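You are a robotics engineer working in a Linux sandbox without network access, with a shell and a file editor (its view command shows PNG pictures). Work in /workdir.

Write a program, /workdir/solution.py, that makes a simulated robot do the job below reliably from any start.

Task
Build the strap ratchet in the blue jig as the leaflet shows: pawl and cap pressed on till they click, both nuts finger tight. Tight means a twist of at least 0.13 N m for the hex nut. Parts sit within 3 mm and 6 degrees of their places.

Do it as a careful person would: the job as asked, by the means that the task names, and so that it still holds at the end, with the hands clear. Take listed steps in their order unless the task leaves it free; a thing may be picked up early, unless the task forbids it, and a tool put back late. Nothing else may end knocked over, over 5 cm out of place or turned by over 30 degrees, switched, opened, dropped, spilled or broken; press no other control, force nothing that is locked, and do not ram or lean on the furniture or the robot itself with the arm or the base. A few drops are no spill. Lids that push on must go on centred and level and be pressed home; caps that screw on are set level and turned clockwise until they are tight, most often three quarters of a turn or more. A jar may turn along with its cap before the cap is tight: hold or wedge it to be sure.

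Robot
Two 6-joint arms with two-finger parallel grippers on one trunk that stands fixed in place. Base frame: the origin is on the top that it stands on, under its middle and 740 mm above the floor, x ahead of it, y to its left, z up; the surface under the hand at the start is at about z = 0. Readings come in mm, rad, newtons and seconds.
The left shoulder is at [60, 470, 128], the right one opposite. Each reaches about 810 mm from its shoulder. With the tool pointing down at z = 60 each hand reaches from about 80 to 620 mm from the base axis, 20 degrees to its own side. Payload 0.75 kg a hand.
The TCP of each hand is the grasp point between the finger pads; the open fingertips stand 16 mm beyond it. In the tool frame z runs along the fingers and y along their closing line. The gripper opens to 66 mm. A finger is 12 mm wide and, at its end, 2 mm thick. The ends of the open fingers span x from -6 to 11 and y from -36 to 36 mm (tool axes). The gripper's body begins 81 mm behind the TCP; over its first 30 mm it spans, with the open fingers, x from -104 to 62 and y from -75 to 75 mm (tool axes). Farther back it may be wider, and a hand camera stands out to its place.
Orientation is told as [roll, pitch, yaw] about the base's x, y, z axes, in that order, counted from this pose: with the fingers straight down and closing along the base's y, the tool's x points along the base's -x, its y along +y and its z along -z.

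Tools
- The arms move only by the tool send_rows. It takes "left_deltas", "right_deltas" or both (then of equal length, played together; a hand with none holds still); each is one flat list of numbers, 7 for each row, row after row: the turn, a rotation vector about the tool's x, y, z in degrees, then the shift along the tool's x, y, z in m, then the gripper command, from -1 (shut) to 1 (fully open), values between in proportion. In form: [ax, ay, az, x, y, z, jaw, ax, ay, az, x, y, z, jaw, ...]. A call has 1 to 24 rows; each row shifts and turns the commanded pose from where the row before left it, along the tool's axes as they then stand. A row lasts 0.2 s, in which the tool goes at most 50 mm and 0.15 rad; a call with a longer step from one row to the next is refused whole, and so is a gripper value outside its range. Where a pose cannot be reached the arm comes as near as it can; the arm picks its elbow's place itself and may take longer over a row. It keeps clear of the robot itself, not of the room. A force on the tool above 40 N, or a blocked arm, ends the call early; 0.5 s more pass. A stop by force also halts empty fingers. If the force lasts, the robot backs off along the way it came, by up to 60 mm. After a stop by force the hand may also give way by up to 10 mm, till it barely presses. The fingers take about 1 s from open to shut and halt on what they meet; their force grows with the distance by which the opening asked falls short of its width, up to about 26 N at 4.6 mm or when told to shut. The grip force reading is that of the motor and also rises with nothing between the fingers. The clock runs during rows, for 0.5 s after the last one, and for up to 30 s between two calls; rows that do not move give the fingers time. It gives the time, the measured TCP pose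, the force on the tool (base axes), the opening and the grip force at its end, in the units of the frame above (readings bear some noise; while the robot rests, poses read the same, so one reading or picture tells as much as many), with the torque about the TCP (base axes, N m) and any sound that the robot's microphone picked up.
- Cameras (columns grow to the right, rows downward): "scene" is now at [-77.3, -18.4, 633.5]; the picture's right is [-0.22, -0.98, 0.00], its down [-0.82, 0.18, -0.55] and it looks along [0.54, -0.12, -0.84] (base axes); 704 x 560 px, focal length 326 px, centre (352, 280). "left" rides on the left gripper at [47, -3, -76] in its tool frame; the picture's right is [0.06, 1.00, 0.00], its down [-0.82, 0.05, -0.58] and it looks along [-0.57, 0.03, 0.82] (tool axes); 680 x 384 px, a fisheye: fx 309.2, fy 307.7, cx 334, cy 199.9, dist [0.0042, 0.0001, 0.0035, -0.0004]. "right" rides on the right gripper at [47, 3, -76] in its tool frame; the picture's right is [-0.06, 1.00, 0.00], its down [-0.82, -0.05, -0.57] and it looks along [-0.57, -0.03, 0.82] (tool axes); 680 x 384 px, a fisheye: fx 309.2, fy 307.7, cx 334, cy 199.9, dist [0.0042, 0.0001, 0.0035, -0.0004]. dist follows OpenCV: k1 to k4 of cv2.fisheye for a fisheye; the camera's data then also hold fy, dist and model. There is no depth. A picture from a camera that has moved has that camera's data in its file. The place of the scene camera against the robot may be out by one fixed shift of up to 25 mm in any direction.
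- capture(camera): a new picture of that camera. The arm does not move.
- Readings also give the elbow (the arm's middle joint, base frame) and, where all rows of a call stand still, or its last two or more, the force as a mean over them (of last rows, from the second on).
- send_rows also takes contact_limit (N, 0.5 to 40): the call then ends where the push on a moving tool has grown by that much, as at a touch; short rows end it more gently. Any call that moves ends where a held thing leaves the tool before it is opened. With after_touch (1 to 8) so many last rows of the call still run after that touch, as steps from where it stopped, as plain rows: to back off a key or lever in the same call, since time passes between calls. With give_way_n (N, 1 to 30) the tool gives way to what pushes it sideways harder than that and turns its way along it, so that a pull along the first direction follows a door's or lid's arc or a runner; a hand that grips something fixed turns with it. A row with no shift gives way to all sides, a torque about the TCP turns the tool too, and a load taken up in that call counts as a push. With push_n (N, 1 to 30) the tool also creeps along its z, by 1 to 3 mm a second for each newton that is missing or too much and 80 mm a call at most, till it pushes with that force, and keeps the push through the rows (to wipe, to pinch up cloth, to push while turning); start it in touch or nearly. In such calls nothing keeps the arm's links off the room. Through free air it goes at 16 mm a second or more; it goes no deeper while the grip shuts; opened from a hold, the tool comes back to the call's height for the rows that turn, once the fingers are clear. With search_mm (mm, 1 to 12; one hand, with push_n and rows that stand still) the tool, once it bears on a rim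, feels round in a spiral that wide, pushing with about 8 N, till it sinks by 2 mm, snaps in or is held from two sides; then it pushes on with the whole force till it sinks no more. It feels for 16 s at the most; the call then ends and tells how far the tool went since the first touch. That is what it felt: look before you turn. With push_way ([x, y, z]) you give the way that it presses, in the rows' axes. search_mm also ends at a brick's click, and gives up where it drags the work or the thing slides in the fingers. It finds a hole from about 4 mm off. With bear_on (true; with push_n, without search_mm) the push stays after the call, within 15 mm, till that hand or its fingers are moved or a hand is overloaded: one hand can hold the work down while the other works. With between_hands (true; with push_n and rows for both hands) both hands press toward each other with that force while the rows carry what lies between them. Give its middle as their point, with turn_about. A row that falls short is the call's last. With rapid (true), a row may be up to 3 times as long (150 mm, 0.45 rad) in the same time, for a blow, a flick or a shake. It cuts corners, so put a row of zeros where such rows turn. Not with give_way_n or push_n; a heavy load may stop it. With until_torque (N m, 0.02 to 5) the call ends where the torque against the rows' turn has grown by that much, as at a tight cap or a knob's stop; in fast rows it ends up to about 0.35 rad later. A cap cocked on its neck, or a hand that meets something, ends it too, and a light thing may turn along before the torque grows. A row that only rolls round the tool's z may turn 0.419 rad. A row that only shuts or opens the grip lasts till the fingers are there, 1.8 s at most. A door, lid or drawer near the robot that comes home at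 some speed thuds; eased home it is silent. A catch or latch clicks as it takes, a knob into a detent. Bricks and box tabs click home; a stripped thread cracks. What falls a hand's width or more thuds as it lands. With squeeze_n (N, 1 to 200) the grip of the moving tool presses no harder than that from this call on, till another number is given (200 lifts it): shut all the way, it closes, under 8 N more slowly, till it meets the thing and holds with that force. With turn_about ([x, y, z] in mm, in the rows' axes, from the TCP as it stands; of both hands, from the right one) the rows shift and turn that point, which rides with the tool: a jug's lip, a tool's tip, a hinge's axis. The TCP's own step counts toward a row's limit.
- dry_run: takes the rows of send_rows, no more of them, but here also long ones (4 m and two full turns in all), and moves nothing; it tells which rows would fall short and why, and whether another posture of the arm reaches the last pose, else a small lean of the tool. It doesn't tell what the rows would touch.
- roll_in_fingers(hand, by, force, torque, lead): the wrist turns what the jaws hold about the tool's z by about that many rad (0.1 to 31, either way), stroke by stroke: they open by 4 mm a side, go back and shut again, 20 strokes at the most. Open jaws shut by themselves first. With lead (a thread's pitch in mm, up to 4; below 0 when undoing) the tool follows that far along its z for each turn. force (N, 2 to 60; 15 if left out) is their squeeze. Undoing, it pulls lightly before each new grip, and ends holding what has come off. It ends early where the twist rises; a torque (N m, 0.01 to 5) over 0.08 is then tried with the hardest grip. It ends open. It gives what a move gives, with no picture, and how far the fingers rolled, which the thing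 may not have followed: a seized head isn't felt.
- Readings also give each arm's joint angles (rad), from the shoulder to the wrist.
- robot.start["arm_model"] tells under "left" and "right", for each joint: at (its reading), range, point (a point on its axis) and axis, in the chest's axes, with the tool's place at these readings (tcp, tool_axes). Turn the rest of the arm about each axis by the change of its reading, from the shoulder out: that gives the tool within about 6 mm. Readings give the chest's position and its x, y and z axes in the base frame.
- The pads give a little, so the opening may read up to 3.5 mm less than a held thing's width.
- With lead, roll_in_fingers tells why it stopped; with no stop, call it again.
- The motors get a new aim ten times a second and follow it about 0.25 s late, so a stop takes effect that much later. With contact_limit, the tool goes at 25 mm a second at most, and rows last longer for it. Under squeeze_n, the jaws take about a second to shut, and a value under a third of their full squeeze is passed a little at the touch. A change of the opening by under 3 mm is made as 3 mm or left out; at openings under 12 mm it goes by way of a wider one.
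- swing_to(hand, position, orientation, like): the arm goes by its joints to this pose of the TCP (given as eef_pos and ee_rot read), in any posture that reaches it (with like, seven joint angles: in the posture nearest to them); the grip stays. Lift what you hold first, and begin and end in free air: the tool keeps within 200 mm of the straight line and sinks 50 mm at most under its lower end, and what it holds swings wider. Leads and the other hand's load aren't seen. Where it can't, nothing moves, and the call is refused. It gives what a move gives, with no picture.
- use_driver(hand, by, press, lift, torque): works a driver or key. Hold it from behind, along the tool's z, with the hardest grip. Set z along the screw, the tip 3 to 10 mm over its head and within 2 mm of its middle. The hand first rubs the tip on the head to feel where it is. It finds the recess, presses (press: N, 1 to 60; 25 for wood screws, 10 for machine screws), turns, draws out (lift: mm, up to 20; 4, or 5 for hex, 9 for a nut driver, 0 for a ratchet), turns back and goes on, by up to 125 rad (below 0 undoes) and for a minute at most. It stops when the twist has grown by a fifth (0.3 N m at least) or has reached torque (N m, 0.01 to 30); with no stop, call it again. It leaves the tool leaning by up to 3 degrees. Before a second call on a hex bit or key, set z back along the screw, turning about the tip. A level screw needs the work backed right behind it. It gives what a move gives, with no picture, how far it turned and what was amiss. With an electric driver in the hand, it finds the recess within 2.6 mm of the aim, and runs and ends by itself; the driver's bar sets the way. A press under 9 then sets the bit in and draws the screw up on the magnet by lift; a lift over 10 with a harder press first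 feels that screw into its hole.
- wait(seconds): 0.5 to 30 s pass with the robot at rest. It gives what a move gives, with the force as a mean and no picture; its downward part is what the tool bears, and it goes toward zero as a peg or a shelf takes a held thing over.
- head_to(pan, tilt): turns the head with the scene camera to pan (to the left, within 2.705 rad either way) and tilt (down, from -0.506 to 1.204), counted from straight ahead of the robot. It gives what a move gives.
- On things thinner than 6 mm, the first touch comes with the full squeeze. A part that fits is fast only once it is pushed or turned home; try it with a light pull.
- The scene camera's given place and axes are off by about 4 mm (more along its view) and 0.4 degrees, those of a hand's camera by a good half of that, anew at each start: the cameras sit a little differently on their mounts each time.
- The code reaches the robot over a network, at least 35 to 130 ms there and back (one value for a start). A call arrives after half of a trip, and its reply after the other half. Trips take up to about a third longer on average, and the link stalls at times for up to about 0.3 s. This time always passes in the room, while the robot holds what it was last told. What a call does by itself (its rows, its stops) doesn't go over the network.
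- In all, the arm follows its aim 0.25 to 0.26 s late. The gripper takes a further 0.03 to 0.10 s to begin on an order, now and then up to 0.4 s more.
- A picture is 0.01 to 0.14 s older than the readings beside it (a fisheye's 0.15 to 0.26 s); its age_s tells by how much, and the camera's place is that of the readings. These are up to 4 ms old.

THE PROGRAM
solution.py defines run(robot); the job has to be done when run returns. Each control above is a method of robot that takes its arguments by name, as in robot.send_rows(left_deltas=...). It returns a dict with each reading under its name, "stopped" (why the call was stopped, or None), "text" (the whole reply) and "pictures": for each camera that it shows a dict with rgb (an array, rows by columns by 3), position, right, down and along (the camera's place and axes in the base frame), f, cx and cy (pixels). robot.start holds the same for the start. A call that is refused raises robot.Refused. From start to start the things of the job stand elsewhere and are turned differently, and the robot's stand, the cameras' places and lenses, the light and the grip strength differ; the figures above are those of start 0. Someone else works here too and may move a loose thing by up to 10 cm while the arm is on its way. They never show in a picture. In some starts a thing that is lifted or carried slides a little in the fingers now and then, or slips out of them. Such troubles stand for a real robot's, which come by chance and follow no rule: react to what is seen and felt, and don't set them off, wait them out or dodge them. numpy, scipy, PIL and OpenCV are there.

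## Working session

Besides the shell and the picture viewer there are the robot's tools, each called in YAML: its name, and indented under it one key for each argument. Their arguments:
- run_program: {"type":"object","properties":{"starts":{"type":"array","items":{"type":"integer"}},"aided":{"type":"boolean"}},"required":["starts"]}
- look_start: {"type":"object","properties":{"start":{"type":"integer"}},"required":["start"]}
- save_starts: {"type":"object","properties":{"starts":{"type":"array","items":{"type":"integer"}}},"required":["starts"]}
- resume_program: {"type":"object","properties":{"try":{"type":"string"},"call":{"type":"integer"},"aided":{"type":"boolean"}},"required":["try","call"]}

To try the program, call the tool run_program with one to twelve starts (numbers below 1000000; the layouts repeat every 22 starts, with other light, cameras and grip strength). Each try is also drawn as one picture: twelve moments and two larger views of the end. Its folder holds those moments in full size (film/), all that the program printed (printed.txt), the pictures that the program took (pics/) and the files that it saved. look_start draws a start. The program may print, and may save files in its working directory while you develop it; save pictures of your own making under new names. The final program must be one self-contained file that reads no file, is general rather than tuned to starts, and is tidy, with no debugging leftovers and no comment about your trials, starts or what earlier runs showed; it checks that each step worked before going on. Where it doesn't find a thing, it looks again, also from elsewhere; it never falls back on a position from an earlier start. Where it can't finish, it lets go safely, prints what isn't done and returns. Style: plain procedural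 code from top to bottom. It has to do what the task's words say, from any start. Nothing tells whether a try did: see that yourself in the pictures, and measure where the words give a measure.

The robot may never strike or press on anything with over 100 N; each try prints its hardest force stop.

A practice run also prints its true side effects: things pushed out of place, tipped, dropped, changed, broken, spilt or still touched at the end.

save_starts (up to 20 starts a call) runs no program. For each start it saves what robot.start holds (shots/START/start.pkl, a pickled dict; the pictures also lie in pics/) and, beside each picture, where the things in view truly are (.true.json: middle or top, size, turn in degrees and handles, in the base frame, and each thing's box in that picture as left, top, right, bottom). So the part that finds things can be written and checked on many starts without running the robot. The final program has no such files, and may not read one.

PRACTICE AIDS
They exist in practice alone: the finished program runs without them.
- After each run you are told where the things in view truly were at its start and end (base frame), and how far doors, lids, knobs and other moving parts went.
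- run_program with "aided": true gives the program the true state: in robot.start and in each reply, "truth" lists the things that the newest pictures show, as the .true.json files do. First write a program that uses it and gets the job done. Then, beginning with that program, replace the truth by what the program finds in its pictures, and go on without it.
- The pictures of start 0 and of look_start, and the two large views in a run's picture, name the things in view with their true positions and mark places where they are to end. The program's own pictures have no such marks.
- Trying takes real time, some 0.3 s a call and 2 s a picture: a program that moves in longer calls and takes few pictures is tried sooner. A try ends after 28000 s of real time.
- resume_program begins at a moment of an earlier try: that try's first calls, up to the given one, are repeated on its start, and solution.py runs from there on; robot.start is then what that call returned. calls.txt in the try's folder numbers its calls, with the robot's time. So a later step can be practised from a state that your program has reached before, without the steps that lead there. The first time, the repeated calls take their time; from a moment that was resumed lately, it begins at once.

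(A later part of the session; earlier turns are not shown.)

```bash
cd /workdir && cat src/a_geom* src/b_parts* src/c_arm*
```

```text
import time
from itertools import product
from types import SimpleNamespace

import cv2
import numpy as np
from scipy.optimize import least_squares
from scipy.spatial import ConvexHull
from scipy.spatial.transform import Rotation

# Lengths are in mm and angles in rad. A pose is a 4 x 4 matrix.

X, Y, Z = np.eye(3)
ANY_TURN = np.arange(24) * np.pi / 12
HALF_TURNS = (0, np.pi)


# ---------------------------------------------------------------- poses

def pose(position=(0, 0, 0), turn=(0, 0, 0)):
    """The pose with this position and this rotation (vector or matrix)."""
    T = np.eye(4)
    turn = np.asarray(turn, float)
    T[:3, :3] = turn if turn.ndim == 2 else cv2.Rodrigues(turn)[0]
    T[:3, 3] = position
    return T


def inv(T):
    return pose(-T[:3, :3].T @ T[:3, 3], T[:3, :3].T)


def apply(T, points):
    return np.asarray(points, float) @ T[:3, :3].T + T[:3, 3]


def turn_of(T):
    return Rotation.from_matrix(T[:3, :3]).as_rotvec()


def six(T):
    """Shift and rotation vector of a pose."""
    return np.r_[T[:3, 3], turn_of(T)]


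def yaw_of(T):
    return np.arctan2(T[1, 0] - T[0, 1], T[0, 0] + T[1, 1])


def wrap(angle, period=2 * np.pi):
    return (angle + period / 2) % period - period / 2


def size(v):
    return np.linalg.norm(v, axis=-1)


def unit(v):
    return v / (size(v)[..., None] + 1e-12)


def moved(T, shift):
    return pose(shift) @ T


def about(point, turn):
    """The motion that turns things round this point."""
    return pose(point, turn) @ pose(-point)


def flat(x, y, z, yaw):
    """A level pose."""
    return pose((x, y, z), yaw * Z)


def levelled(T):
    return flat(*T[:3, 3], yaw_of(T))


def tilt_of(T):
    return np.arccos(np.clip(T[2, 2], -1, 1))


def spread(shift, turn):
    """A covariance from the standard deviations of a shift and of a turn."""
    return np.diag(np.r_[shift * np.ones(3), turn * np.ones(3)] ** 2)


def restate(covariance, T):
    """A covariance in the axes of a frame that stands at T, told in the axes in which T is given."""
    R = T[:3, :3]
    carry = np.block([[R, np.cross(T[:3, 3], R.T).T], [np.zeros((3, 3)), R]])
    return carry @ covariance @ carry.T


# ---------------------------------------------------------------- shapes

def circle(r, x=0.0, y=0.0, n=32):
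    a = np.arange(n) * 2 * np.pi / n
    return np.c_[x + r * np.cos(a), y + r * np.sin(a)]


def box(x0, x1, y0, y1):
    return np.array([[x0, y0], [x1, y0], [x1, y1], [x0, y1]], float)


def link(r0, r1, length):
    """The outline round two circles on the x axis."""
    a = np.arccos((r0 - r1) / length)
    big, small = np.linspace(a, 2 * np.pi - a, 21), np.linspace(-a, a, 17)
    return np.r_[np.c_[r0 * np.cos(big), r0 * np.sin(big)],
                 np.c_[length + r1 * np.cos(small), r1 * np.sin(small)]]


def segment(r, gap, side):
    """What is left of a disc on one side of a slot along x."""
    a = np.arcsin(gap / 2 / r)
    a = np.linspace(a, np.pi - a, 13)
    return side * np.c_[r * np.cos(a), r * np.sin(a)]


def level(outline, z):
    return np.c_[outline, np.full(len(outline), float(z))]


def hull(points, shrink=0.2):
    """The bounding planes of the convex hull, drawn in a little."""
    planes = np.unique(ConvexHull(points).equations.round(4), axis=0)
    planes[:, -1] += shrink
    return planes


def line(a, b, faces=(0, 0, 0, 0, 0, 0)):
    """Samples of an edge: point, step along it and, where it shows only as an outline, its two faces' normals."""
    n = max(1, int(size(b - a) / 2 + 0.37))
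    points = a + (np.arange(n)[:, None] + 0.5) / n * (b - a)
    return np.c_[points, np.tile(np.r_[(b - a) / n, faces], (n, 1))]


def loop(points):
    return np.vstack([line(a, b) for a, b in zip(points, np.roll(points, -1, 0))])


def prism(outline, z0, z1, holes=(), top=None, ends=(0, 1)):
    """An upright solid. top: its upper outline, where that differs; ends: which of its rims show as edges."""
    rims = level(outline, z0), level(outline if top is None else top, z1)
    edges = [loop(rims[i]) for i in ends]
    normals = unit(np.cross(np.roll(rims[0], -1, 0) - rims[0], rims[1] - rims[0]))
    for a, b, m, n in zip(*rims, normals, np.roll(normals, 1, 0)):
        edges.append(line(a, b, np.r_[m, n] * (m @ n > 0.85)))
    edges += [loop(level(hole, (z0, z1)[i])) for hole in holes for i in ends]
    corners = np.vstack(rims)
    holes = [np.insert(hull(hole, -0.2), 2, 0, axis=1) for hole in holes]
    return dict(corners=corners, planes=hull(corners), holes=holes, edges=np.vstack(edges))


def block(corners):
    """A convex solid that only hides what lies behind it."""
    corners = np.array(corners, float)
    return dict(corners=corners, planes=hull(corners), holes=[], edges=np.zeros((0, 12)))


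def rod(r, z0, z1, x=0.0, y=0.0, chamfer=0.0):
    """The solids of a round pin with a chamfered tip."""
    if not chamfer:
        return [prism(circle(r, x, y), z0, z1)]
    return [prism(circle(r, x, y), z0, z1 - chamfer),
            prism(circle(r, x, y), z1 - chamfer, z1, top=circle(r - chamfer, x, y), ends=(1,))]


def shape(solids, marks=()):
    """A part: its solids, and its edges together with those of flat marks on it."""
    corners = np.vstack([solid["corners"] for solid in solids])
    return dict(solids=solids, edges=np.vstack([solid["edges"] for solid in solids] + [loop(m) for m in marks]),
                corners=corners, middle=(corners.min(0) + corners.max(0)) / 2)


def joined(things):
    """One shape from several things, pairs of shape and pose."""
    solids, edges = [], []
    for part, T in things:
        solids += [dict(solid, corners=apply(T, solid["corners"]), planes=solid["planes"] @ inv(T),
                        holes=[hole @ inv(T) for hole in solid["holes"]]) for solid in part["solids"]]
        ways = part["edges"][:, 3:].reshape(-1, 3, 3) @ T[:3, :3].T
        edges.append(np.c_[apply(T, part["edges"][:, :3]), ways.reshape(-1, 9)])
    return dict(solids=solids, edges=np.vstack(edges), corners=np.vstack([solid["corners"] for solid in solids]))


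def hidden(points, eye, things):
    """Which of the points the things, pairs of shape and pose, hide from the eye."""
    result = np.zeros(len(points), bool)
    for part, T in things:
        start = apply(inv(T), eye)
        rays = apply(inv(T), points) - start
        ways = unit(rays)
        for solid in part["solids"]:
            middle = (solid["corners"].min(0) + solid["corners"].max(0)) / 2
            near = size(np.cross(ways, middle - start)) < size(solid["corners"] - middle).max()
            near = np.flatnonzero(near & ~result)
            if not len(near):
                continue
            planes = solid["planes"]
            rate = rays[near] @ planes[:, :3].T + 1e-12
            t = -(planes[:, :3] @ start + planes[:, 3]) / rate
            enter = np.where(rate < 0, t, 0).max(1).clip(0)
            leave = np.where(rate > 0, t, 1).min(1).clip(None, 1)
            hit = enter < leave
            for hole in solid["holes"]:
                a, b = (((start + k[:, None] * rays[near]) @ hole[:, :3].T + hole[:, 3]).max(1) < 0
                        for k in (enter, leave))
                hit &= ~(a & b)
            result[near[hit]] = True
    return result


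# ---------------------------------------------------------------- pictures

# What has been worked out from the picture that was used last.
latest = {}


def camera_pose(picture):
    axes = np.array([picture["right"], picture["down"], picture["along"]], float).T
    return pose(picture["position"], Rotation.from_matrix(axes).as_matrix())


def pixels(picture, points):
    """Where points, given in the camera's axes, lie in the picture."""
    if picture.get("model") == "fisheye":
        r = np.hypot(points[..., 0], points[..., 1]) + 1e-9
        a, k = np.arctan2(r, points[..., 2]), picture["dist"]
        scale = a * (1 + a * a * (k[0] + a * a * (k[1] + a * a * (k[2] + a * a * k[3])))) / r
    else:
        scale = 1 / np.maximum(points[..., 2], 1e-3)
    focal = [picture["f"], picture.get("fy", picture["f"])]
    return points[..., :2] * scale[..., None] * focal + [picture["cx"], picture["cy"]]


def sample(image, uv):
    """The image's values at these places; nothing outside it."""
    places = uv.reshape(-1, 2).astype(np.float32)
    count = len(places)
    places = np.r_[places, np.zeros((-count % 1024 or 1024, 2), np.float32)].reshape(-1, 1024, 2)
    values = cv2.remap(image, places, None, cv2.INTER_LINEAR)
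    return values.reshape(-1, *image.shape[2:])[:count].reshape(uv.shape[:-1] + image.shape[2:])


def in_picture(picture, uv, margin=4):
    height, width = picture["rgb"].shape[:2]
    inside = (uv > margin).all(-1) & (uv[..., 0] < width - 1 - margin) & (uv[..., 1] < height - 1 - margin)
    if picture.get("model") == "fisheye":
        inside &= size(uv - [picture["cx"], picture["cy"]]) < 322
    return inside


def tones_of(picture):
    """The picture's brightness and colour as three planes, scaled by its overall brightness."""
    if latest.get("rgb") is not picture["rgb"]:
        rgb = cv2.GaussianBlur(picture["rgb"].astype(np.float32), (0, 0), 0.5)
        red, green, blue = np.moveaxis(rgb / (np.median(rgb) + 10), -1, 0)
        tones = np.dstack([(red + green + blue) / 3, 1.2 * (red - green), 1.2 * (green - blue)])
        latest.clear()
        latest.update(rgb=picture["rgb"], tones=tones.astype(np.float32))
    return latest["tones"]


def visible_edges(picture, part, T, others):
    """Points and tangents, in the part's axes, of the edges that show when it stands at T before the camera."""
    edges = part["edges"]
    sight = apply(inv(T), np.zeros(3)) - edges[:, :3]
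    edges = edges[(sight * edges[:, 6:9]).sum(1) * (sight * edges[:, 9:12]).sum(1) <= 0]
    points = apply(T, edges[:, :3])
    keep = in_picture(picture, pixels(picture, points)) & (points[:, 2] > 10)
    keep &= size(np.cross(unit(points), unit(edges[:, 3:6]) @ T[:3, :3].T)) > 0.25
    edges, points = edges[keep], points[keep]
    edges = edges[~hidden(points, np.zeros(3), [(part, T)] + list(others))]
    return edges[:, :3], edges[:, 3:6]


def project_edges(picture, T, points, tangents):
    """The edge samples' places in the picture, their normals there and their weights by length."""
    uv = pixels(picture, apply(T, points))
    along = pixels(picture, apply(T, points + 0.1 * tangents)) - uv
    return uv, unit(along)[:, ::-1] * [1, -1], np.minimum(size(along) * 10 / 3.5, 1.2)


def edge_steps(picture, uv, normals, reach, keep=3):
    """Offsets along each normal, in pixels, and strengths of the strongest changes in the picture."""
    offsets = np.arange(-reach - 1, reach + 1.01, 0.5)
    across = uv[:, None] + offsets[:, None] * normals[:, None]
    along = (normals[:, ::-1] * [1, -1])[:, None]
    profile = sum(sample(tones_of(picture), across + k * along) for k in (-1.5, -0.5, 0.5, 1.5)) / 4
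    change = size(profile[:, 3:] - profile[:, :-3])
    before, here, after = change[:, :-2], change[:, 1:-1], change[:, 2:]
    light = (profile[:, 4:-1, 0] + profile[:, 1:-4, 0]) / 2 + 0.3
    peaks = np.where((here > before) & (here >= after), here / light, 0)
    places = offsets[1:-4] + 0.75 + 0.25 * (after - before) / np.maximum(2 * here - before - after, 1e-6)
    best = np.argsort(-peaks, 1)[:, :keep]
    return np.take_along_axis(places, best, 1), np.take_along_axis(peaks, best, 1)


def edge_weight(strength):
    return np.clip((strength - 0.03) / 0.12, 0, 1) * np.clip(strength / 0.4, 0.3, 1) ** 0.5


def edge_rates(picture, T, points, normals):
    """How far each sample moves along its normal for a small shift and turn of the part in its own axes."""
    base = pixels(picture, apply(T, points))
    rates = np.stack([((pixels(picture, apply(T, points + 0.1 * axis)) - base) * normals).sum(1) / 0.1
                      for axis in (X, Y, Z)], 1)
    return np.c_[rates, np.cross(points, rates)]


def refine(picture, part, T, others, expected, doubt, reaches=(5, 3, 2)):
    """Fits the part's edges to the picture, from T. expected, doubt: the pose known beforehand and its
    covariance in the part's axes. Returns the pose, its covariance and the share of edges that were found."""
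    firm = np.linalg.inv(doubt)
    total, found = firm, 0.0
    for reach in reaches:
        points, tangents = visible_edges(picture, part, T, others)
        if len(points) < 8:
            return T, doubt, 0.0
        uv, normals, lengths = project_edges(picture, T, points, tangents)
        places, strengths = edge_steps(picture, uv, normals, reach)
        rates, weights = edge_rates(picture, T, points, normals), edge_weight(strengths)
        off, step = six(inv(expected) @ T), np.zeros(6)
        for width in np.geomspace(0.6 * reach, max(0.2 * reach, 0.5), 6):
            miss = places - (rates @ step)[:, None]
            odds = weights * np.exp(-0.5 * (miss / width) ** 2)
            odds *= odds / (odds.sum(1, keepdims=True) + 0.05) * lengths[:, None] / width ** 2 * 0.4
            total = firm + rates.T @ (odds.sum(1)[:, None] * rates)
            step += np.linalg.solve(total, rates.T @ (odds * miss).sum(1) - firm @ (off + step))
        T = T @ pose(step[:3], step[3:])
        found = ((np.abs(miss) < 1.0) & (strengths > 0.06)).any(1) @ lengths / lengths.sum()
    return T, np.linalg.inv(total), found


# ---------------------------------------------------------------- the parts
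# A part's origin is under its bore. The jig's origin is on the table under its socket, with x toward the handle end.

def jig_shape():
    solids = [prism(box(-135, 149.5, -39.7, 39.7), 0, 9.5),
              prism(circle(21), 9.5, 14.3, ends=(0,)),
              prism(circle(21), 14.3, 23.5, holes=[circle(15.35)], ends=(1,)),
              prism(box(-115.8, -84.9, -24.8, 24.8), 9.5, 32.2),
              prism(box(99.5, 129.9, -24.8, 24.8), 9.5, 24)]
    for side in (1, -1):
        solids += rod(2.8, 32.2, 39.4, -100, side * 19.2, 2) + rod(2.8, 24, 31.2, 115, side * 19.2, 2)
        solids += [prism(circle(4.8, x, side * 31), 9.5, 11.7, ends=(1,)) for x in (-125, 140)]
    return shape(solids, [level(circle(15.35), 14.3), level(box(-77.2, -26.9, -38.1, -25.8), 10.5),
                          level(box(34.8, 84.9, -38.1, -25.8), 10.5)])


def spool_shape():
    solids = [prism(circle(15.05), 0, 9.8)]
    for side in (1, -1):
        half = segment(11.1, 5, side)
        solids += [prism(half, 9.8, 94.7, ends=(0,)), prism(half, 94.7, 98, top=segment(9.55, 8.3, side), ends=(1,))]
    return shape(solids)


def wheel_shape():
    a = np.arange(14)[:, None] * np.pi / 7 + [0, 0.022, 0.23]
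    teeth = np.c_[np.cos(a.ravel()), np.sin(a.ravel())] * np.tile([24.95, 21.1, 23.45], 14)[:, None]
    return shape([prism(teeth, 0, 4, holes=[segment(11.4, 3.3, side) for side in (1, -1)])])


def stud(x, top):
    """A stud with its threaded, chamfered end."""
    return [prism(circle(5.9, x), 4, top - 17.5), prism(circle(5.8, x), top - 17.5, top - 1.6, ends=()),
< truncated lines 371-412 >
...-35, -81))
            for y in (4, 30)]
    return shape([block(np.array(corners) * [1, side, 1]) for corners in (blade, root)])


def fingertips_shape(opening):
    outline = np.array([(13.15, 9.75, -5), (9.08, 0, 15.8), (-1.27, 0, 15.8), (-8.5, 1.5, -10)]) + opening / 2 * Y
    edges = [line(a, b) for tip in (outline, outline * [1, -1, 1]) for a, b in zip(tip, tip[1:])]
    return dict(solids=[], edges=np.vstack(edges), corners=outline)


FINGERS = {side: finger_shape(side) for side in (1, -1)}
BODY = shape([block(list(product(x, y, z))) for x, y, z in (((-45, 62), (-75, 75), (-81, -120)),
                                                            ((-104, -45), (-35, 35), (-90, -140)),
                                                            ((34, 60), (-16, 16), (-66, -81)),
                                                            ((-40, 40), (-40, 40), (-120, -240)))])


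def fingers(T, opening):
    """The two fingers, as pairs of shape and pose, of a tool at T."""
    return [(FINGERS[side], T @ pose(side * opening / 2 * Y)) for side in (1, -1)]


def skin(part, step):
    """Points all over a shape, about `step` apart."""
    points = []
    for solid in part["solids"]:
        for a, b, c in solid["corners"][ConvexHull(solid["corners"]).simplices]:
            k = np.linspace(0, 1, int(2 * max(size(a - b), size(a - c)) / step) + 2)
            points += [a + u * (b - a) + v * (c - a) for u in k for v in k if u + v < 1.001]
    points = np.array(points)
    return points[np.unique((points / step * 1.4).round(), axis=0, return_index=True)[1]]


FINGER_SKIN, BODY_SKIN = skin(FINGERS[1], 6), skin(BODY, 16)


def gripper_points(opening):
    finger = FINGER_SKIN + opening / 2 * Y
    return np.vstack([finger, finger * [1, -1, 1], BODY_SKIN])


def clearance(points, things, enough=30.0):
    """How far the points stay from the things, pairs of shape and pose, up to `enough`."""
    for part, T in things:
        local = apply(inv(T), points)
        local = local[((local > part["corners"].min(0) - enough) & (local < part["corners"].max(0) + enough)).all(1)]
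        for solid in part["solids"] if len(local) else ():
            near = ((local > solid["corners"].min(0) - enough) & (local < solid["corners"].max(0) + enough)).all(1)
            if near.any():
                enough = min(enough, (local[near] @ solid["planes"][:, :3].T + solid["planes"][:, 3]).max(1).min())
    return enough


# ---------------------------------------------------------------- the arms
# The joints' zero points are off by some degrees. `told` poses are as the robot reads and takes them; all other poses
# are corrected by the offsets that calibrate() finds.

UPPER_ARM, FOREARM, HAND = 305.94, 299.9, 199.7
DOWN = np.diag([-1.0, 1, -1])
OPEN = 66.0
LIMITS = np.array([3.03, 1.41, 2.89, 3.03, 2.18, 3.03])
# How far ahead each joint has to be asked when it turns forward and back. Shoulder and elbow sag and have much play,
# so the tool comes to its place only where both turn forward at the end.
AHEAD_ON, AHEAD_BACK = np.array([[0, -3, -3, 0, 0, 0], [0, -36, -20, 0, 0, 0]]) / 1000

robot = None
arms = {}
cell = SimpleNamespace(sounds="")


class Trouble(Exception):
    """A step did not go as it should, and may be tried again."""


class Failure(Exception):
    """The job cannot go on."""


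def forward(arm, q):
    """The tool's pose at these joint angles."""
    return (pose(arm.shoulder, q[0] * Z) @ pose(turn=q[1] * Y) @ pose(UPPER_ARM * Z, q[2] * Y)
            @ pose(FOREARM * Z, q[3] * Z) @ pose(turn=q[4] * Y) @ pose(HAND * Z, q[5] * Z))


def joints(arm, T):
    """The joint angles, elbow up, for a pose of the tool or for each of many."""
    wrist = T[..., :3, 3] - HAND * T[..., :3, 2] - arm.shoulder
    waist, slope = np.arctan2(wrist[..., 1], wrist[..., 0]), np.arctan2(size(wrist[..., :2]), wrist[..., 2])
    far = size(wrist)
    upper = slope - np.arccos(np.minimum((UPPER_ARM ** 2 + far ** 2 - FOREARM ** 2) / (2 * UPPER_ARM * far), 1))
    fore = slope + np.arccos(np.minimum((FOREARM ** 2 + far ** 2 - UPPER_ARM ** 2) / (2 * FOREARM * far), 1))
    R = Rotation.from_euler("yz", np.c_[np.ravel(fore), np.ravel(waist)]).inv().as_matrix()
    R = R.reshape(T[..., :3, :3].shape) @ T[..., :3, :3]
    return np.array([waist, upper, fore - upper, np.arctan2(R[..., 1, 2], R[..., 0, 2]),
                     np.arccos(np.clip(R[..., 2, 2], -1, 1)), np.arctan2(R[..., 2, 1], -R[..., 2, 0])])


def strain(arm, T):
    """How ill a pose, or each of many, suits the arm: infinite where it is out of reach."""
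    _, shoulder, elbow, twist, wrist, roll = np.abs(joints(arm, T))
    fits = (shoulder < 1.36) & (elbow > 0.3) & (elbow < 2.8) & (twist < 1.5) & (abs(wrist - 1.2) < 0.9) & (roll < 2.9)
    cost = 3 * (1.2 - elbow).clip(0) ** 2 + 3 * (elbow - 2.3).clip(0) + (roll - 2.4).clip(0)
    return np.where(fits, cost + 0.5 * twist ** 2 + 0.03 * roll ** 2, np.inf)


def told_pose(reply, hand):
    return pose(reply[hand + "_eef_pos"], Rotation.from_euler("xyz", reply[hand + "_ee_rot"]).as_matrix() @ DOWN)


def tool(arm):
    """Where the tool is."""
    return forward(arm, joints(arm, arm.told) + arm.offsets)


def goal(arm):
    """Where the tool is asked to be."""
    return forward(arm, joints(arm, arm.aim) + arm.offsets)


def set_up(start):
    cell.reply = start
    for hand in ("left", "right"):
        told = told_pose(start, hand)
        shoulder = start["chest position"] + np.array(start["arm_model"][hand]["point"][1], float)
        mount = inv(told) @ camera_pose(start["pictures"][hand])
        arms[hand] = SimpleNamespace(hand=hand, side=np.sign(shoulder[1]), shoulder=shoulder, told=told, aim=told,
                                     offsets=np.zeros(6), told_mount=mount, mount=mount, jaw=OPEN,
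                                     opening=start[hand + "_width"], held=None, grasp=None)
    for arm in arms.values():
        aim_anew(arm)
    cell.furniture = [(POLE, np.eye(4))] + [(ARM_BASE, pose(arm.shoulder * [1, 1, 0])) for arm in arms.values()]
    cell.assembly, cell.built, cell.loose, cell.stands, cell.sightings = JIG, [], [], [], []


def take_in(reply, arm=None):
    """Notes the readings of a reply. Returns whether the arm's move was cut short."""
    for each in arms.values():
        each.told, each.opening = told_pose(reply, each.hand), reply[each.hand + "_width"]
        each.force = np.array(reply[each.hand + "_force"], float)
    cell.reply = reply
    cell.sounds += reply.get("heard") or ""
    short = bool(reply["stopped"]) or any("out of reach" in key for key in reply)
    if short and arm:
        arm.aim, arm.unsure = arm.told, True
    return short


def aim_anew(arm):
    """Asks for the pose that is read. After a stop or a push it is not known to the millimetre what was asked last."""
    position, orientation = cell.reply[arm.hand + "_eef_pos"], cell.reply[arm.hand + "_ee_rot"]
    arm.aim, arm.unsure = arm.told, False
    take_in(robot.swing_to(hand=arm.hand, position=position, orientation=orientation,
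                           like=cell.reply[arm.hand + "_joint angles"]))


def rows_for(arm, start, aims):
    rows = []
    for a, b in zip([start] + aims, aims):
        step = six(inv(a) @ b)
        rows += [*np.degrees(step[3:]), *step[:3] / 1000, 2 * arm.jaw / OPEN - 1]
    return {arm.hand + "_deltas": [float(value) for value in rows]}


def send(arm, path, rest=2, **options):
    """Leads the tool through these poses, one to a row, and lets it come to rest. Returns whether it got there."""
    aims = [forward(arm, np.clip(joints(arm, T) - arm.offsets, -3.03, LIMITS)) for T in path + path[-1:] * rest]
    while aims:
        reply = robot.send_rows(**rows_for(arm, arm.aim, aims[:24]), **options)
        arm.aim, aims = aims[:24][-1], aims[24:]
        short = take_in(reply, arm)
        if arm.held and (arm.opening < arm.held.width - 5 or "left the tool" in (reply["stopped"] or "")):
            name, arm.held, cell.spot = arm.held.name, None, tool(arm)[:3, 3]
            raise Trouble(f"the {name} slipped out of the fingers")
        if short:
            return False
    return True


def straight(a, b, step=30.0):
    """Poses along the straight line from a to b."""
    turn = turn_of(inv(a) @ b)
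    n = int(max(size(b[:3, 3] - a[:3, 3]) / step, size(turn) / 0.12)) + 1
    return [moved(a @ pose(turn=turn * k / n), (b[:3, 3] - a[:3, 3]) * k / n) for k in range(1, n + 1)]


def thinned(path, step):
    """The poses, one to a row, that follow a path."""
    steps = [six(inv(p) @ q) for p, q in zip(path, path[1:])]
    effort = np.cumsum([0] + [max(size(s[:3]) / step, size(s[3:]) / 0.12) + 1e-6 for s in steps])
    poses = []
    for k in np.interp(np.linspace(0, effort[-1], int(effort[-1]) + 2)[1:], effort, np.arange(len(path))):
        i = min(int(k), len(steps) - 1)
        poses.append(path[i] @ pose(steps[i][:3] * (k - i), steps[i][3:] * (k - i)))
    return poses


def move(arm, T, step=30.0, **options):
    return send(arm, straight(goal(arm), T, step), **options)


def shift(arm, by, step=30.0, **options):
    return move(arm, moved(goal(arm), by), step, **options)


def follow(arm, path, rest=2):
    """Leads the tool along the path from where it is. Each joint is asked to run ahead by as much as it trails."""
    qs, aims = np.array([joints(arm, T) for T in [tool(arm)] + path]), [goal(arm)]
    turns = np.diff(qs, axis=0)
    for q, turn in zip(qs, np.vstack([turns[:1], turns])):
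        back = AHEAD_BACK * [1, size((forward(arm, q)[:3, 3] - arm.shoulder)[:2]) / 500, 1, 1, 1, 1]
        aims += straight(aims[-1], forward(arm, q + np.where(turn > 0, AHEAD_ON, back)), 46)
    if not send(arm, aims[1:], rest):
        raise Trouble(f"the {arm.hand} arm was stopped on its way")


def set_jaw(arm, opening, **options):
    arm.jaw = float(np.clip(opening, 0, OPEN))
    send(arm, [goal(arm)], **options)


def raised(arm, T, height):
    """The pose above T at this height, swung and drawn in so far that the shoulder turns forward on the way down."""
    up = max(height - T[2, 3], 0)
    most, inward = joints(arm, T)[1] - 0.0007 * min(up, 50) + 1e-6, unit((arm.shoulder - T[:3, 3]) * [1, 1, 0])
    T = moved(T, up * Z)
    for _ in range(900):
        _, shoulder, elbow, _, wrist, _ = joints(arm, T)
        if elbow > 0.25 and shoulder < most and wrist < 2.11:
            break
        share = np.clip(up / 40 - 1.5, 0, 1) * (wrist < 2.11)
        T = moved(about(T[:3, 3], 0.002 * (1 - 0.7 * share) * np.cross(Z, inward)) @ T, share * inward)
    return T


def descent(arm, T, height):
    """The poses, one to a row, down from this height to T, slowing down at the end."""
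    return [raised(arm, T, T[2, 3] + up) for up in [*np.arange(height - T[2, 3], 40, -18), 30, 18, 9, 3, 0]]


def come_to(arm, T):
    """Comes down to T, from a little above it."""
    path = descent(arm, T, tool(arm)[2, 3])
    follow(arm, straight(tool(arm), path[0], 12) + path[1:])


def rise(arm, by):
    now = tool(arm)
    follow(arm, thinned([raised(arm, now, now[2, 3] + z) for z in np.linspace(0, by, 12)], 12))
    if arm.unsure:
        aim_anew(arm)


def route(arm, a, b, height, tuck):
    """The poses up from a, across at this height by an even turn of the joints, and down to b. With tuck the hand is
    drawn in toward the shoulder by that share on the way."""
    up, down = [raised(arm, a, z) for z in np.linspace(a[2, 3], max(height, a[2, 3]), 12)], descent(arm, b, height)
    ends, across = [np.r_[joints(arm, T), T[2, 3]] for T in (up[-1], down[0])], []
    for k in np.linspace(0, 1, 40):
        *q, z = ends[0] + (ends[1] - ends[0]) * k
        T = forward(arm, q)
        inward = (arm.shoulder - T[:3, 3]) * [1, 1, 0] * tuck * min(1, 6 * k, 6 - 6 * k)
        across.append(raised(arm, moved(T, (z - T[2, 3]) * Z + inward), 0))
    return thinned([a] + up, 25) + thinned(across, 36) + down[1:]


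def leeway(arm, path, enough=25.0):
    """How far the hand and what it holds stay from the furniture at each pose of a path."""
    points = gripper_points(arm.jaw)
    if arm.held:
        points = np.r_[points, apply(arm.grasp, arm.held.shape["corners"])]
    return np.array([clearance(apply(T, points), cell.furniture, enough) for T in path])


def travel(arm, T, height=170.0):
    """Goes up, across with the hand and what it holds above this height, and down to T, round the furniture."""
    if arm.held:
        height = max(height, 145 + max(U[2, 3] - apply(U @ arm.grasp, arm.held.shape["corners"])[:, 2].min()
                                       for U in (tool(arm), T)))
    if size((T - tool(arm))[:2, 3]) < 20 and size(turn_of(inv(T) @ tool(arm))) < 0.15:
        return follow(arm, straight(tool(arm), T, 14))
    routes, enough = [], leeway(arm, [tool(arm), T]).min() - 2
    for more, tuck in ((0, 0), (0, 0.15), (60, 0), (0, 0.3), (60, 0.3), (140, 0)):
        path = route(arm, tool(arm), T, height + more, tuck)
        routes.append((leeway(arm, path).min(), path))
        if routes[-1][0] >= enough:
            break
    gap, path = max(routes, key=lambda found: found[0])
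    if len(routes) > 1: say("   route", len(routes), "gap %.0f of %.0f" % (gap, enough))  #D
    if gap < min(enough, 3):
        raise Trouble(f"the {arm.hand} arm finds no free way")
    follow(arm, path)


def park(arm):
    turn = Rotation.from_euler("z", arm.side * 0.45).as_matrix() @ DOWN
    travel(arm, pose(arm.shoulder * [1, 1, 0] + (230, arm.side * 110, 260), turn))


def use(arm):
    """Gets the other arm out of this one's way."""
    for other in arms.values():
        if other is not arm and tool(other)[1, 3] * other.side < 560:
            park(other)


def steer(arm, T, point):
    """One small move of the tool's `point` toward where it lies at T: sideways by the wrist, down by the shoulder."""
    now = tool(arm)
    q, asked, to, used = joints(arm, now), joints(arm, goal(arm)), apply(T, point), [1, 3, 4, 5]

    def miss(turns):
        U = forward(arm, q + turns)
        return np.r_[to - apply(U, point), turn_of(T @ inv(U))[2]]

    need = np.zeros(6)
    rates = np.array([miss(need) - miss(1e-4 * e) for e in np.eye(6)[used]]).T * 1e4
    need[used] = np.linalg.solve(rates, miss(need))
    if need[1] < 0.001:
        need[1], need[3:] = 0, np.linalg.solve(rates[[0, 1, 3], 1:], miss(0)[[0, 1, 3]])
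    else:
        need[1] += max(q[1] - asked[1] - 0.008, 0)
    return move(arm, forward(arm, asked + need), 8)


def wiggle(arm, radius):
    """Leads the fingertips round in a small circle, by the wrist."""
    start, angles = goal(arm), np.arange(14) * np.pi / 4
    turns = radius / HAND * np.minimum(angles / 2 + 0.5, 1)[:, None] * np.c_[np.cos(angles), np.sin(angles), 0 * angles]
    send(arm, [start @ about(-HAND * Z, turn) for turn in turns] + [start])


def lag(arm):
    """How far the tool stays above where it is asked to be: a measure of how hard it bears on something."""
    return tool(arm)[2, 3] - goal(arm)[2, 3]
```

```bash
cd /workdir && sed -n 25,80p src/b_parts.py; cat src/g_hand.py
```

```text
def wheel_shape():
    a = np.arange(14)[:, None] * np.pi / 7 + [0, 0.022, 0.23]
    teeth = np.c_[np.cos(a.ravel()), np.sin(a.ravel())] * np.tile([24.95, 21.1, 23.45], 14)[:, None]
    return shape([prism(teeth, 0, 4, holes=[segment(11.4, 3.3, side) for side in (1, -1)])])


def stud(x, top):
    """A stud with its threaded, chamfered end."""
    return [prism(circle(5.9, x), 4, top - 17.5), prism(circle(5.8, x), top - 17.5, top - 1.6, ends=()),
            prism(circle(5.8, x), top - 1.6, top, top=circle(4.95, x), ends=(1,))]


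JIG = jig_shape()
HANDLE_OUTLINE, FRAME_OUTLINE = link(20.1, 15.1, 115), link(21.05, 15.05, 100)
SHAPES = {
    "spool": spool_shape(),
    "lower handle arm": shape([prism(HANDLE_OUTLINE, 0, 4, holes=[circle(11.45)]),
                               prism(box(26.1, 61.3, -9, 9), 4, 7.4)] + stud(115, 93)),
    "wheel": wheel_shape(),
    "lower frame plate": shape([prism(FRAME_OUTLINE, 0, 4, holes=[circle(11.45)]),
                                prism(box(22, 25.8, -16.9, 16.9), 4, 57.8)] + stud(100, 76)),
    "grip": shape([prism(circle(13.9), 0, 70, holes=[circle(6.2)])]),
    "sleeve": shape([prism(circle(9.45), 0, 54, holes=[circle(6.3)])]),
    "upper frame plate": shape([prism(FRAME_OUTLINE, 0, 4, holes=[circle(11.45), circle(6.45, 100)])]
                               + rod(3, 4, 14, 55, -4, 1.3)),
    "upper handle arm": shape([prism(HANDLE_OUTLINE, 0, 4, holes=[circle(11.45), circle(6.45, 115)])]),
    "cap": shape([prism(circle(15.35), 0, 11.1),
                  prism(circle(15.35), 11.1, 13, top=circle(6), ends=())]),
    "pawl": shape([prism(circle(8.9), 0, 12.9, holes=[circle(3.1)]),
                   prism(np.array([[0.7, -7.3], [30, -13.9], [28.2, -7.5], [5.2, 5.7]]), 0, 3.8)]),
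    "nut": shape([prism(circle(11, n=6), 0, 12, holes=[circle(6)])]),
}

# A spool that has fallen over rolls till its slot is at the side, where it does not show.
LYING_SPOOL = shape([prism(circle(15.05), 0, 9.8), prism(circle(10.9), 9.8, 94.7, ends=(0,)),
                     prism(circle(10.9), 94.7, 98, top=circle(9.3), ends=(1,))])

LEAFLET = shape([block([(x, y, z) for x in (-215, 215) for y, z in ((-108, 0), (29, 268), (97, 0))])])
BOARD = shape([prism(box(-105, 105, -125, 125), 0, 9)] + rod(15, 9, 21, -60) + rod(15, 9, 21, 40)
              + rod(4.5, 9, 27, -70, 80) + rod(4.5, 9, 27, 70, 80))
REST = shape([prism(box(-90, 90, -150, 150), 0, 8)] + [prism(box(x - 5, x + 5, -148, 148), 8, 21) for x in (-50, 51)])
POLE = shape(rod(50, 0, 22) + rod(28, 22, 700))
ARM_BASE = shape(rod(108, 0, 15) + rod(70, 15, 170))


# ---------------------------------------------------------------- the gripper, in the tool's axes

def finger_shape(side):
    blade = [(9.6, -0.5, 16.5), (-1.8, -0.5, 16.5), (9.6, 2.5, 16.5), (-1.8, 2.5, 16.5),
             (21, 3, -45), (21, 29, -45), (-19.5, 3, -45), (-19.5, 29, -45)]
    root = [(x, y, z) for x, z in ((-19.5, -45), (21, -36), (28, -44), (28, -55), (15, -81), (-35, -81))
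            for y in (4, 30)]
    return shape([block(np.array(corners) * [1, side, 1]) for corners in (blade, root)])



# ---------------------------------------------------------------- taking and setting down

def held_pose(arm):
    return tool(arm) @ arm.grasp


def see_part(picture, part):
    """Measures a loose part anew, from near. Returns whether it is there."""
    things, eye, middle, T = standing(part), picture["eye"][:3, 3], part.shape["middle"], part.pose
    for reach in (40, 10):
        guesses = [about(apply(T, middle), a * Z) @ T for a in (0, -0.07, 0.07)]
        for _, U in search(picture, shape_at(part.name, T), guesses, reach, things)[:1]:
            ray, turned = apply(U, middle) - eye, flat(0, 0, 0, yaw_of(U @ inv(T))) @ T
            T = moved(turned, eye + ray * (middle_of(part) - eye)[2] / ray[2] - apply(turned, middle))
    T, found = fit_resting(picture, part.name, T, things)
    say("seen", part.name, "found %.2f tilt %.0f" % (found, 57.3 * tilt_of(T)), six(inv(part.pose) @ T) * DEG); keep("seen " + part.name, picture, T=T, name=part.name)  #D
    if found > 0.5:
        part.pose = T
    return found > 0.5


def see_around(picture, part):
    """Measures anew what stands next to the part."""
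    for other in cell.loose:
        if other is not part and clearance(apply(part.pose, [GRASPS[part.name][0]]), [(other.shape, other.pose)], 60) < 60:
            T, found = fit_part(picture, other.name, other.pose, standing(other))
            if found > 0.7 and tilt_of(other.pose) < 0.01:
                other.pose = levelled(T)
    for k, (stand, T) in enumerate(cell.stands):
        T, _, found = measure(picture, stand, T, spread([3, 3, 2], [0.002, 0.002, 0.01]), standing(), (8, 5, 2))
        if found > 0.6:
            cell.stands[k] = stand, levelled(T)


def see_held(arm, picture):
    """Measures how the part sits in the fingers, where it may have turned or slid down. Returns whether it shows."""
    name, part, others = arm.held.name, shape_at(arm.held.name, held_pose(arm)), [(cell.assembly, cell.jig)]
    T, pads, point = held_pose(arm), tool(arm) @ pose((PAD_X, 0, 10)), np.array(GRASPS[name][0])
    near, wide = (restate(spread(*doubt), inv(T) @ pads) for doubt in (([1.5, 0.7, 1.5], [0.02, 0.05, 0.04]),
                                                                       ([3, 1, 3], [0.08, 0.15, 0.15])))
    best = measure(picture, part, T, near, others, (8, 5, 3, 2))
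    drops = np.arange(-9, part["corners"][:, 2].max() - apply(inv(T), pads[:3, 3])[2] + 8, 3)
    spins = np.arange(-9, 10) * 0.1 if name in ("pawl", "nut", "wheel", "lower handle arm") else ()
    for count in range(4):
        last, U = best, best[0]
        guesses = [pads @ pose((x, 0, z), b * Y) @ inv(pads) @ U
                   for x, z in ((0, 0), (0, -4), (0, 4), (-3, 0), (3, 0)) for b in np.arange(-3, 4) * 0.1]
        guesses += [U @ pose(-drop * Z) for drop in drops] + [U @ about(point, a * Z) for a in spins]
        if count == 1 and best[2] < 0.55:
            guesses = [pads @ pose(turn=b * Y) @ inv(pads) @ T @ pose(-drop * Z)
                       for drop in drops for b in np.arange(-8, 9) * 0.1]
        fits = [measure(picture, part, guess, wide, others, (8, 5, 3, 2))
                for _, guess in search(picture, part, guesses, 6 * (count > 0), others)[:8]]
        best = max(fits + [last], key=lambda fit: fit[2] + (0.06 - 0.04 * (count > 0)) * (fit is last))
        if best is last and (count or best[2] > 0.55):
            break
    say("  held found %.2f" % best[2], six(inv(pads) @ best[0] @ inv(T) @ pads) * DEG, "w", arm.opening, "rounds", count); keep("hand " + arm.held.name, picture, T=best[0], name=arm.held.name, was=T)  #D
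    if best[2] > 0.45:
        arm.grasp = inv(tool(arm)) @ best[0] @ pose(turn=-yaw_of(inv(T) @ best[0]) * (name == "spool") * Z)
    return best[2] > 0.45


def holds_well(arm, swing=0.3):
    """Looks whether the part still sits in the fingers much as it did."""
    before = inv(arm.grasp)
    shows = see_held(arm, look(arm))
    slide = apply(arm.grasp @ before, (PAD_X, 0, 10)) - (PAD_X, 0, 10)
    return shows and size(slide) < 9 and size(turn_of(before @ arm.grasp)[:2]) < swing


def home_in(arm, T, point):
    """Steers the tool's `point` down to where it lies at T, or till it bears on something. Returns how far above
    that it stays."""
    for count in range(7):
        off = apply(tool(arm), point) - apply(T, point)
        say("   down", off, "lag %.1f" % lag(arm))  #D
        if off[2] < 1.2 and size(off[:2]) < 0.9 + 0.15 * count or lag(arm) > 7:
            break
        steer(arm, moved(T, max(off[2] - 5, 0) * Z), point)
    return apply(tool(arm), point)[2] - apply(T, point)[2]


def take(arm, part, G, swing):
    """Picks the part up with the grasp G, in which it may swing by so much. Returns False where a near look calls for
    another plan, or where the part slid and has been put back."""
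    (point, _, width, _), before = GRASPS[part.name], part.pose
    top = apply(before, part.shape["corners"])[:, 2].max()
    picture = look_from(arm, raised(arm, before @ G, max((before @ G)[2, 3] + 55, top + 35)))
    cell.spot = middle_of(part)
    if not see_part(picture, part):
        forget(part)
        return False
    see_around(picture, part)
    T, change, arm.jaw = part.pose @ G, six(inv(before @ G) @ part.pose @ G), jaw_for(part)
    if size(change[:3]) > 15 or size(change[3:]) > 0.15 or room(T, arm.jaw, standing(part) + cell.stands) < 0.5:
        return False
    come_to(arm, moved(T, 4 * Z))
    short, arm.grasp = home_in(arm, T, np.array([PAD_X, 0, 10])), inv(G)
    if short < 4:
        if apply(T, gripper_points(0))[:, 2].min() < 1:
            sink(arm, part.pose, -5, 2.5, 2)
            shift(arm, max(lag(arm) - 1, 0) * Z, rest=0)
        set_jaw(arm, 0)
    forget(part)
    say("closed", arm.opening, "short %.1f" % short)  #D
    if not -6 < arm.opening - width < 3.5:
        raise Trouble(f"the fingers missed the {part.name}")
    arm.grasp, arm.held, part.width = inv(tool(arm)) @ part.pose, part, arm.opening
    arm.grasp = moved(arm.grasp, -apply(arm.grasp, point)[1] * Y)
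    rise(arm, 35)
    if not holds_well(arm, swing):
        say("SLID")  #D
        lay_down(arm)
    return arm.held is not None


def above(arm, target):
    """How far the held part is above its target."""
    return held_pose(arm)[2, 3] - target[2, 3]


def lead(arm, target, up):
    """One small move of the held part toward the place `up` above its target."""
    steer(arm, moved(target, up * Z) @ inv(arm.grasp), arm.grasp[:3, 3])
    status(arm, target, "   lead %.0f" % up)  #D


def sink(arm, target, to, step=3.0, firm=3.5):
    """Lowers the held part till it is `to` above its target, or till it bears on something so that the tool stays
    behind by `firm`. Returns whether it got there."""
    free = max(lag(arm), 0)
    while above(arm, target) > to:
        before = above(arm, target)
        depth = min(step, before - to + 2)
        if not shift(arm, -depth * Z, 8):
            return False
        status(arm, target, "   sink")  #D
        if before - above(arm, target) > max(0.6 * depth, depth - 4):
            free = max(lag(arm), 0)
        elif lag(arm) - free > firm:
            return False
    return True


def let_go(arm):
    """Opens the fingers and lifts them clear of the part."""
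    part, arm.held = arm.held, None
    part.pose = at_rest(part.name, held_pose(arm))
    cell.spot = middle_of(part)
    shift(arm, max(lag(arm), 0) * Z, rest=0)
    set_jaw(arm, arm.opening + 10)
    rise(arm, max(apply(part.pose, part.shape["corners"])[:, 2].max() + 30 - tool(arm)[2, 3], 45))
    return part


def hover(arm, T):
    """Carries the held part to a little above T."""
    T = T @ inv(arm.grasp)
    travel(arm, raised(arm, T, T[2, 3] + 30))


def set_down(arm, spot):
    """Stands the held part on the table."""
    hover(arm, moved(spot, 12 * Z))
    if see_held(arm, look(arm)):
        come_to(arm, moved(spot, 12 * Z) @ inv(arm.grasp))
    sink(arm, spot, -8, 4, 2.5)
    cell.loose.append(let_go(arm))


def fetch(name, places, rise):
    """Takes a part of this name with a grasp that suits one of the places, if need be by way of the table.
    Returns the arm and the place."""
    for _ in range(9):
        find_missing()
        part, stops, (arm, G, place) = choose(name, places, rise)
        say("=====", name, "stops", stops, arm.hand, "from", middle_of(part).round(), "tilt %.0f" % (57.3 * tilt_of(part.pose)), "lean %.0f" % (180 - 57.3 * tilt_of(G)), "turn %.0f" % (57.3 * yaw_of(G @ pose(turn=DOWN))), "to", place[:3, 3].round(), joints(arm, place @ G))  #D
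        if take(arm, part, G, 0.6 if stops else 0.3):
            if not stops:
                return arm, place
            set_down(arm, place)
    raise Trouble(f"the {name} cannot be taken")


def back_off(arm):
    """Gets the hand up and free. What it holds goes back on the table."""
    if not arm.held:
        set_jaw(arm, max(arm.opening + 10, 30))
    rise(arm, max(235 - tool(arm)[2, 3], 1))
    if arm.held:
        arm.held.pose, G = held_pose(arm), inv(arm.grasp)
        spots, dues = free_spots(arm.held, pose() if tilt_of(arm.held.pose) < 1.2 else at_rest(arm.held.name, arm.held.pose))
        spots = spots[np.argsort(dues + effort(arm, spots, G[None], 25)[:, 0])[:60]]
        set_down(arm, next((spot for spot in spots if room(moved(spot @ G, 8 * Z), OPEN, standing() + cell.stands) > 3
                            and passable(arm, spot @ G)), spots[0]))


def lay_down(arm):
    """Lowers what the hand holds right where it is, and lets go of it when it rests."""
    if arm.held:
        sink(arm, pose(), 30, 20)
        sink(arm, pose(), -50, 5)
        cell.loose.append(let_go(arm))
```

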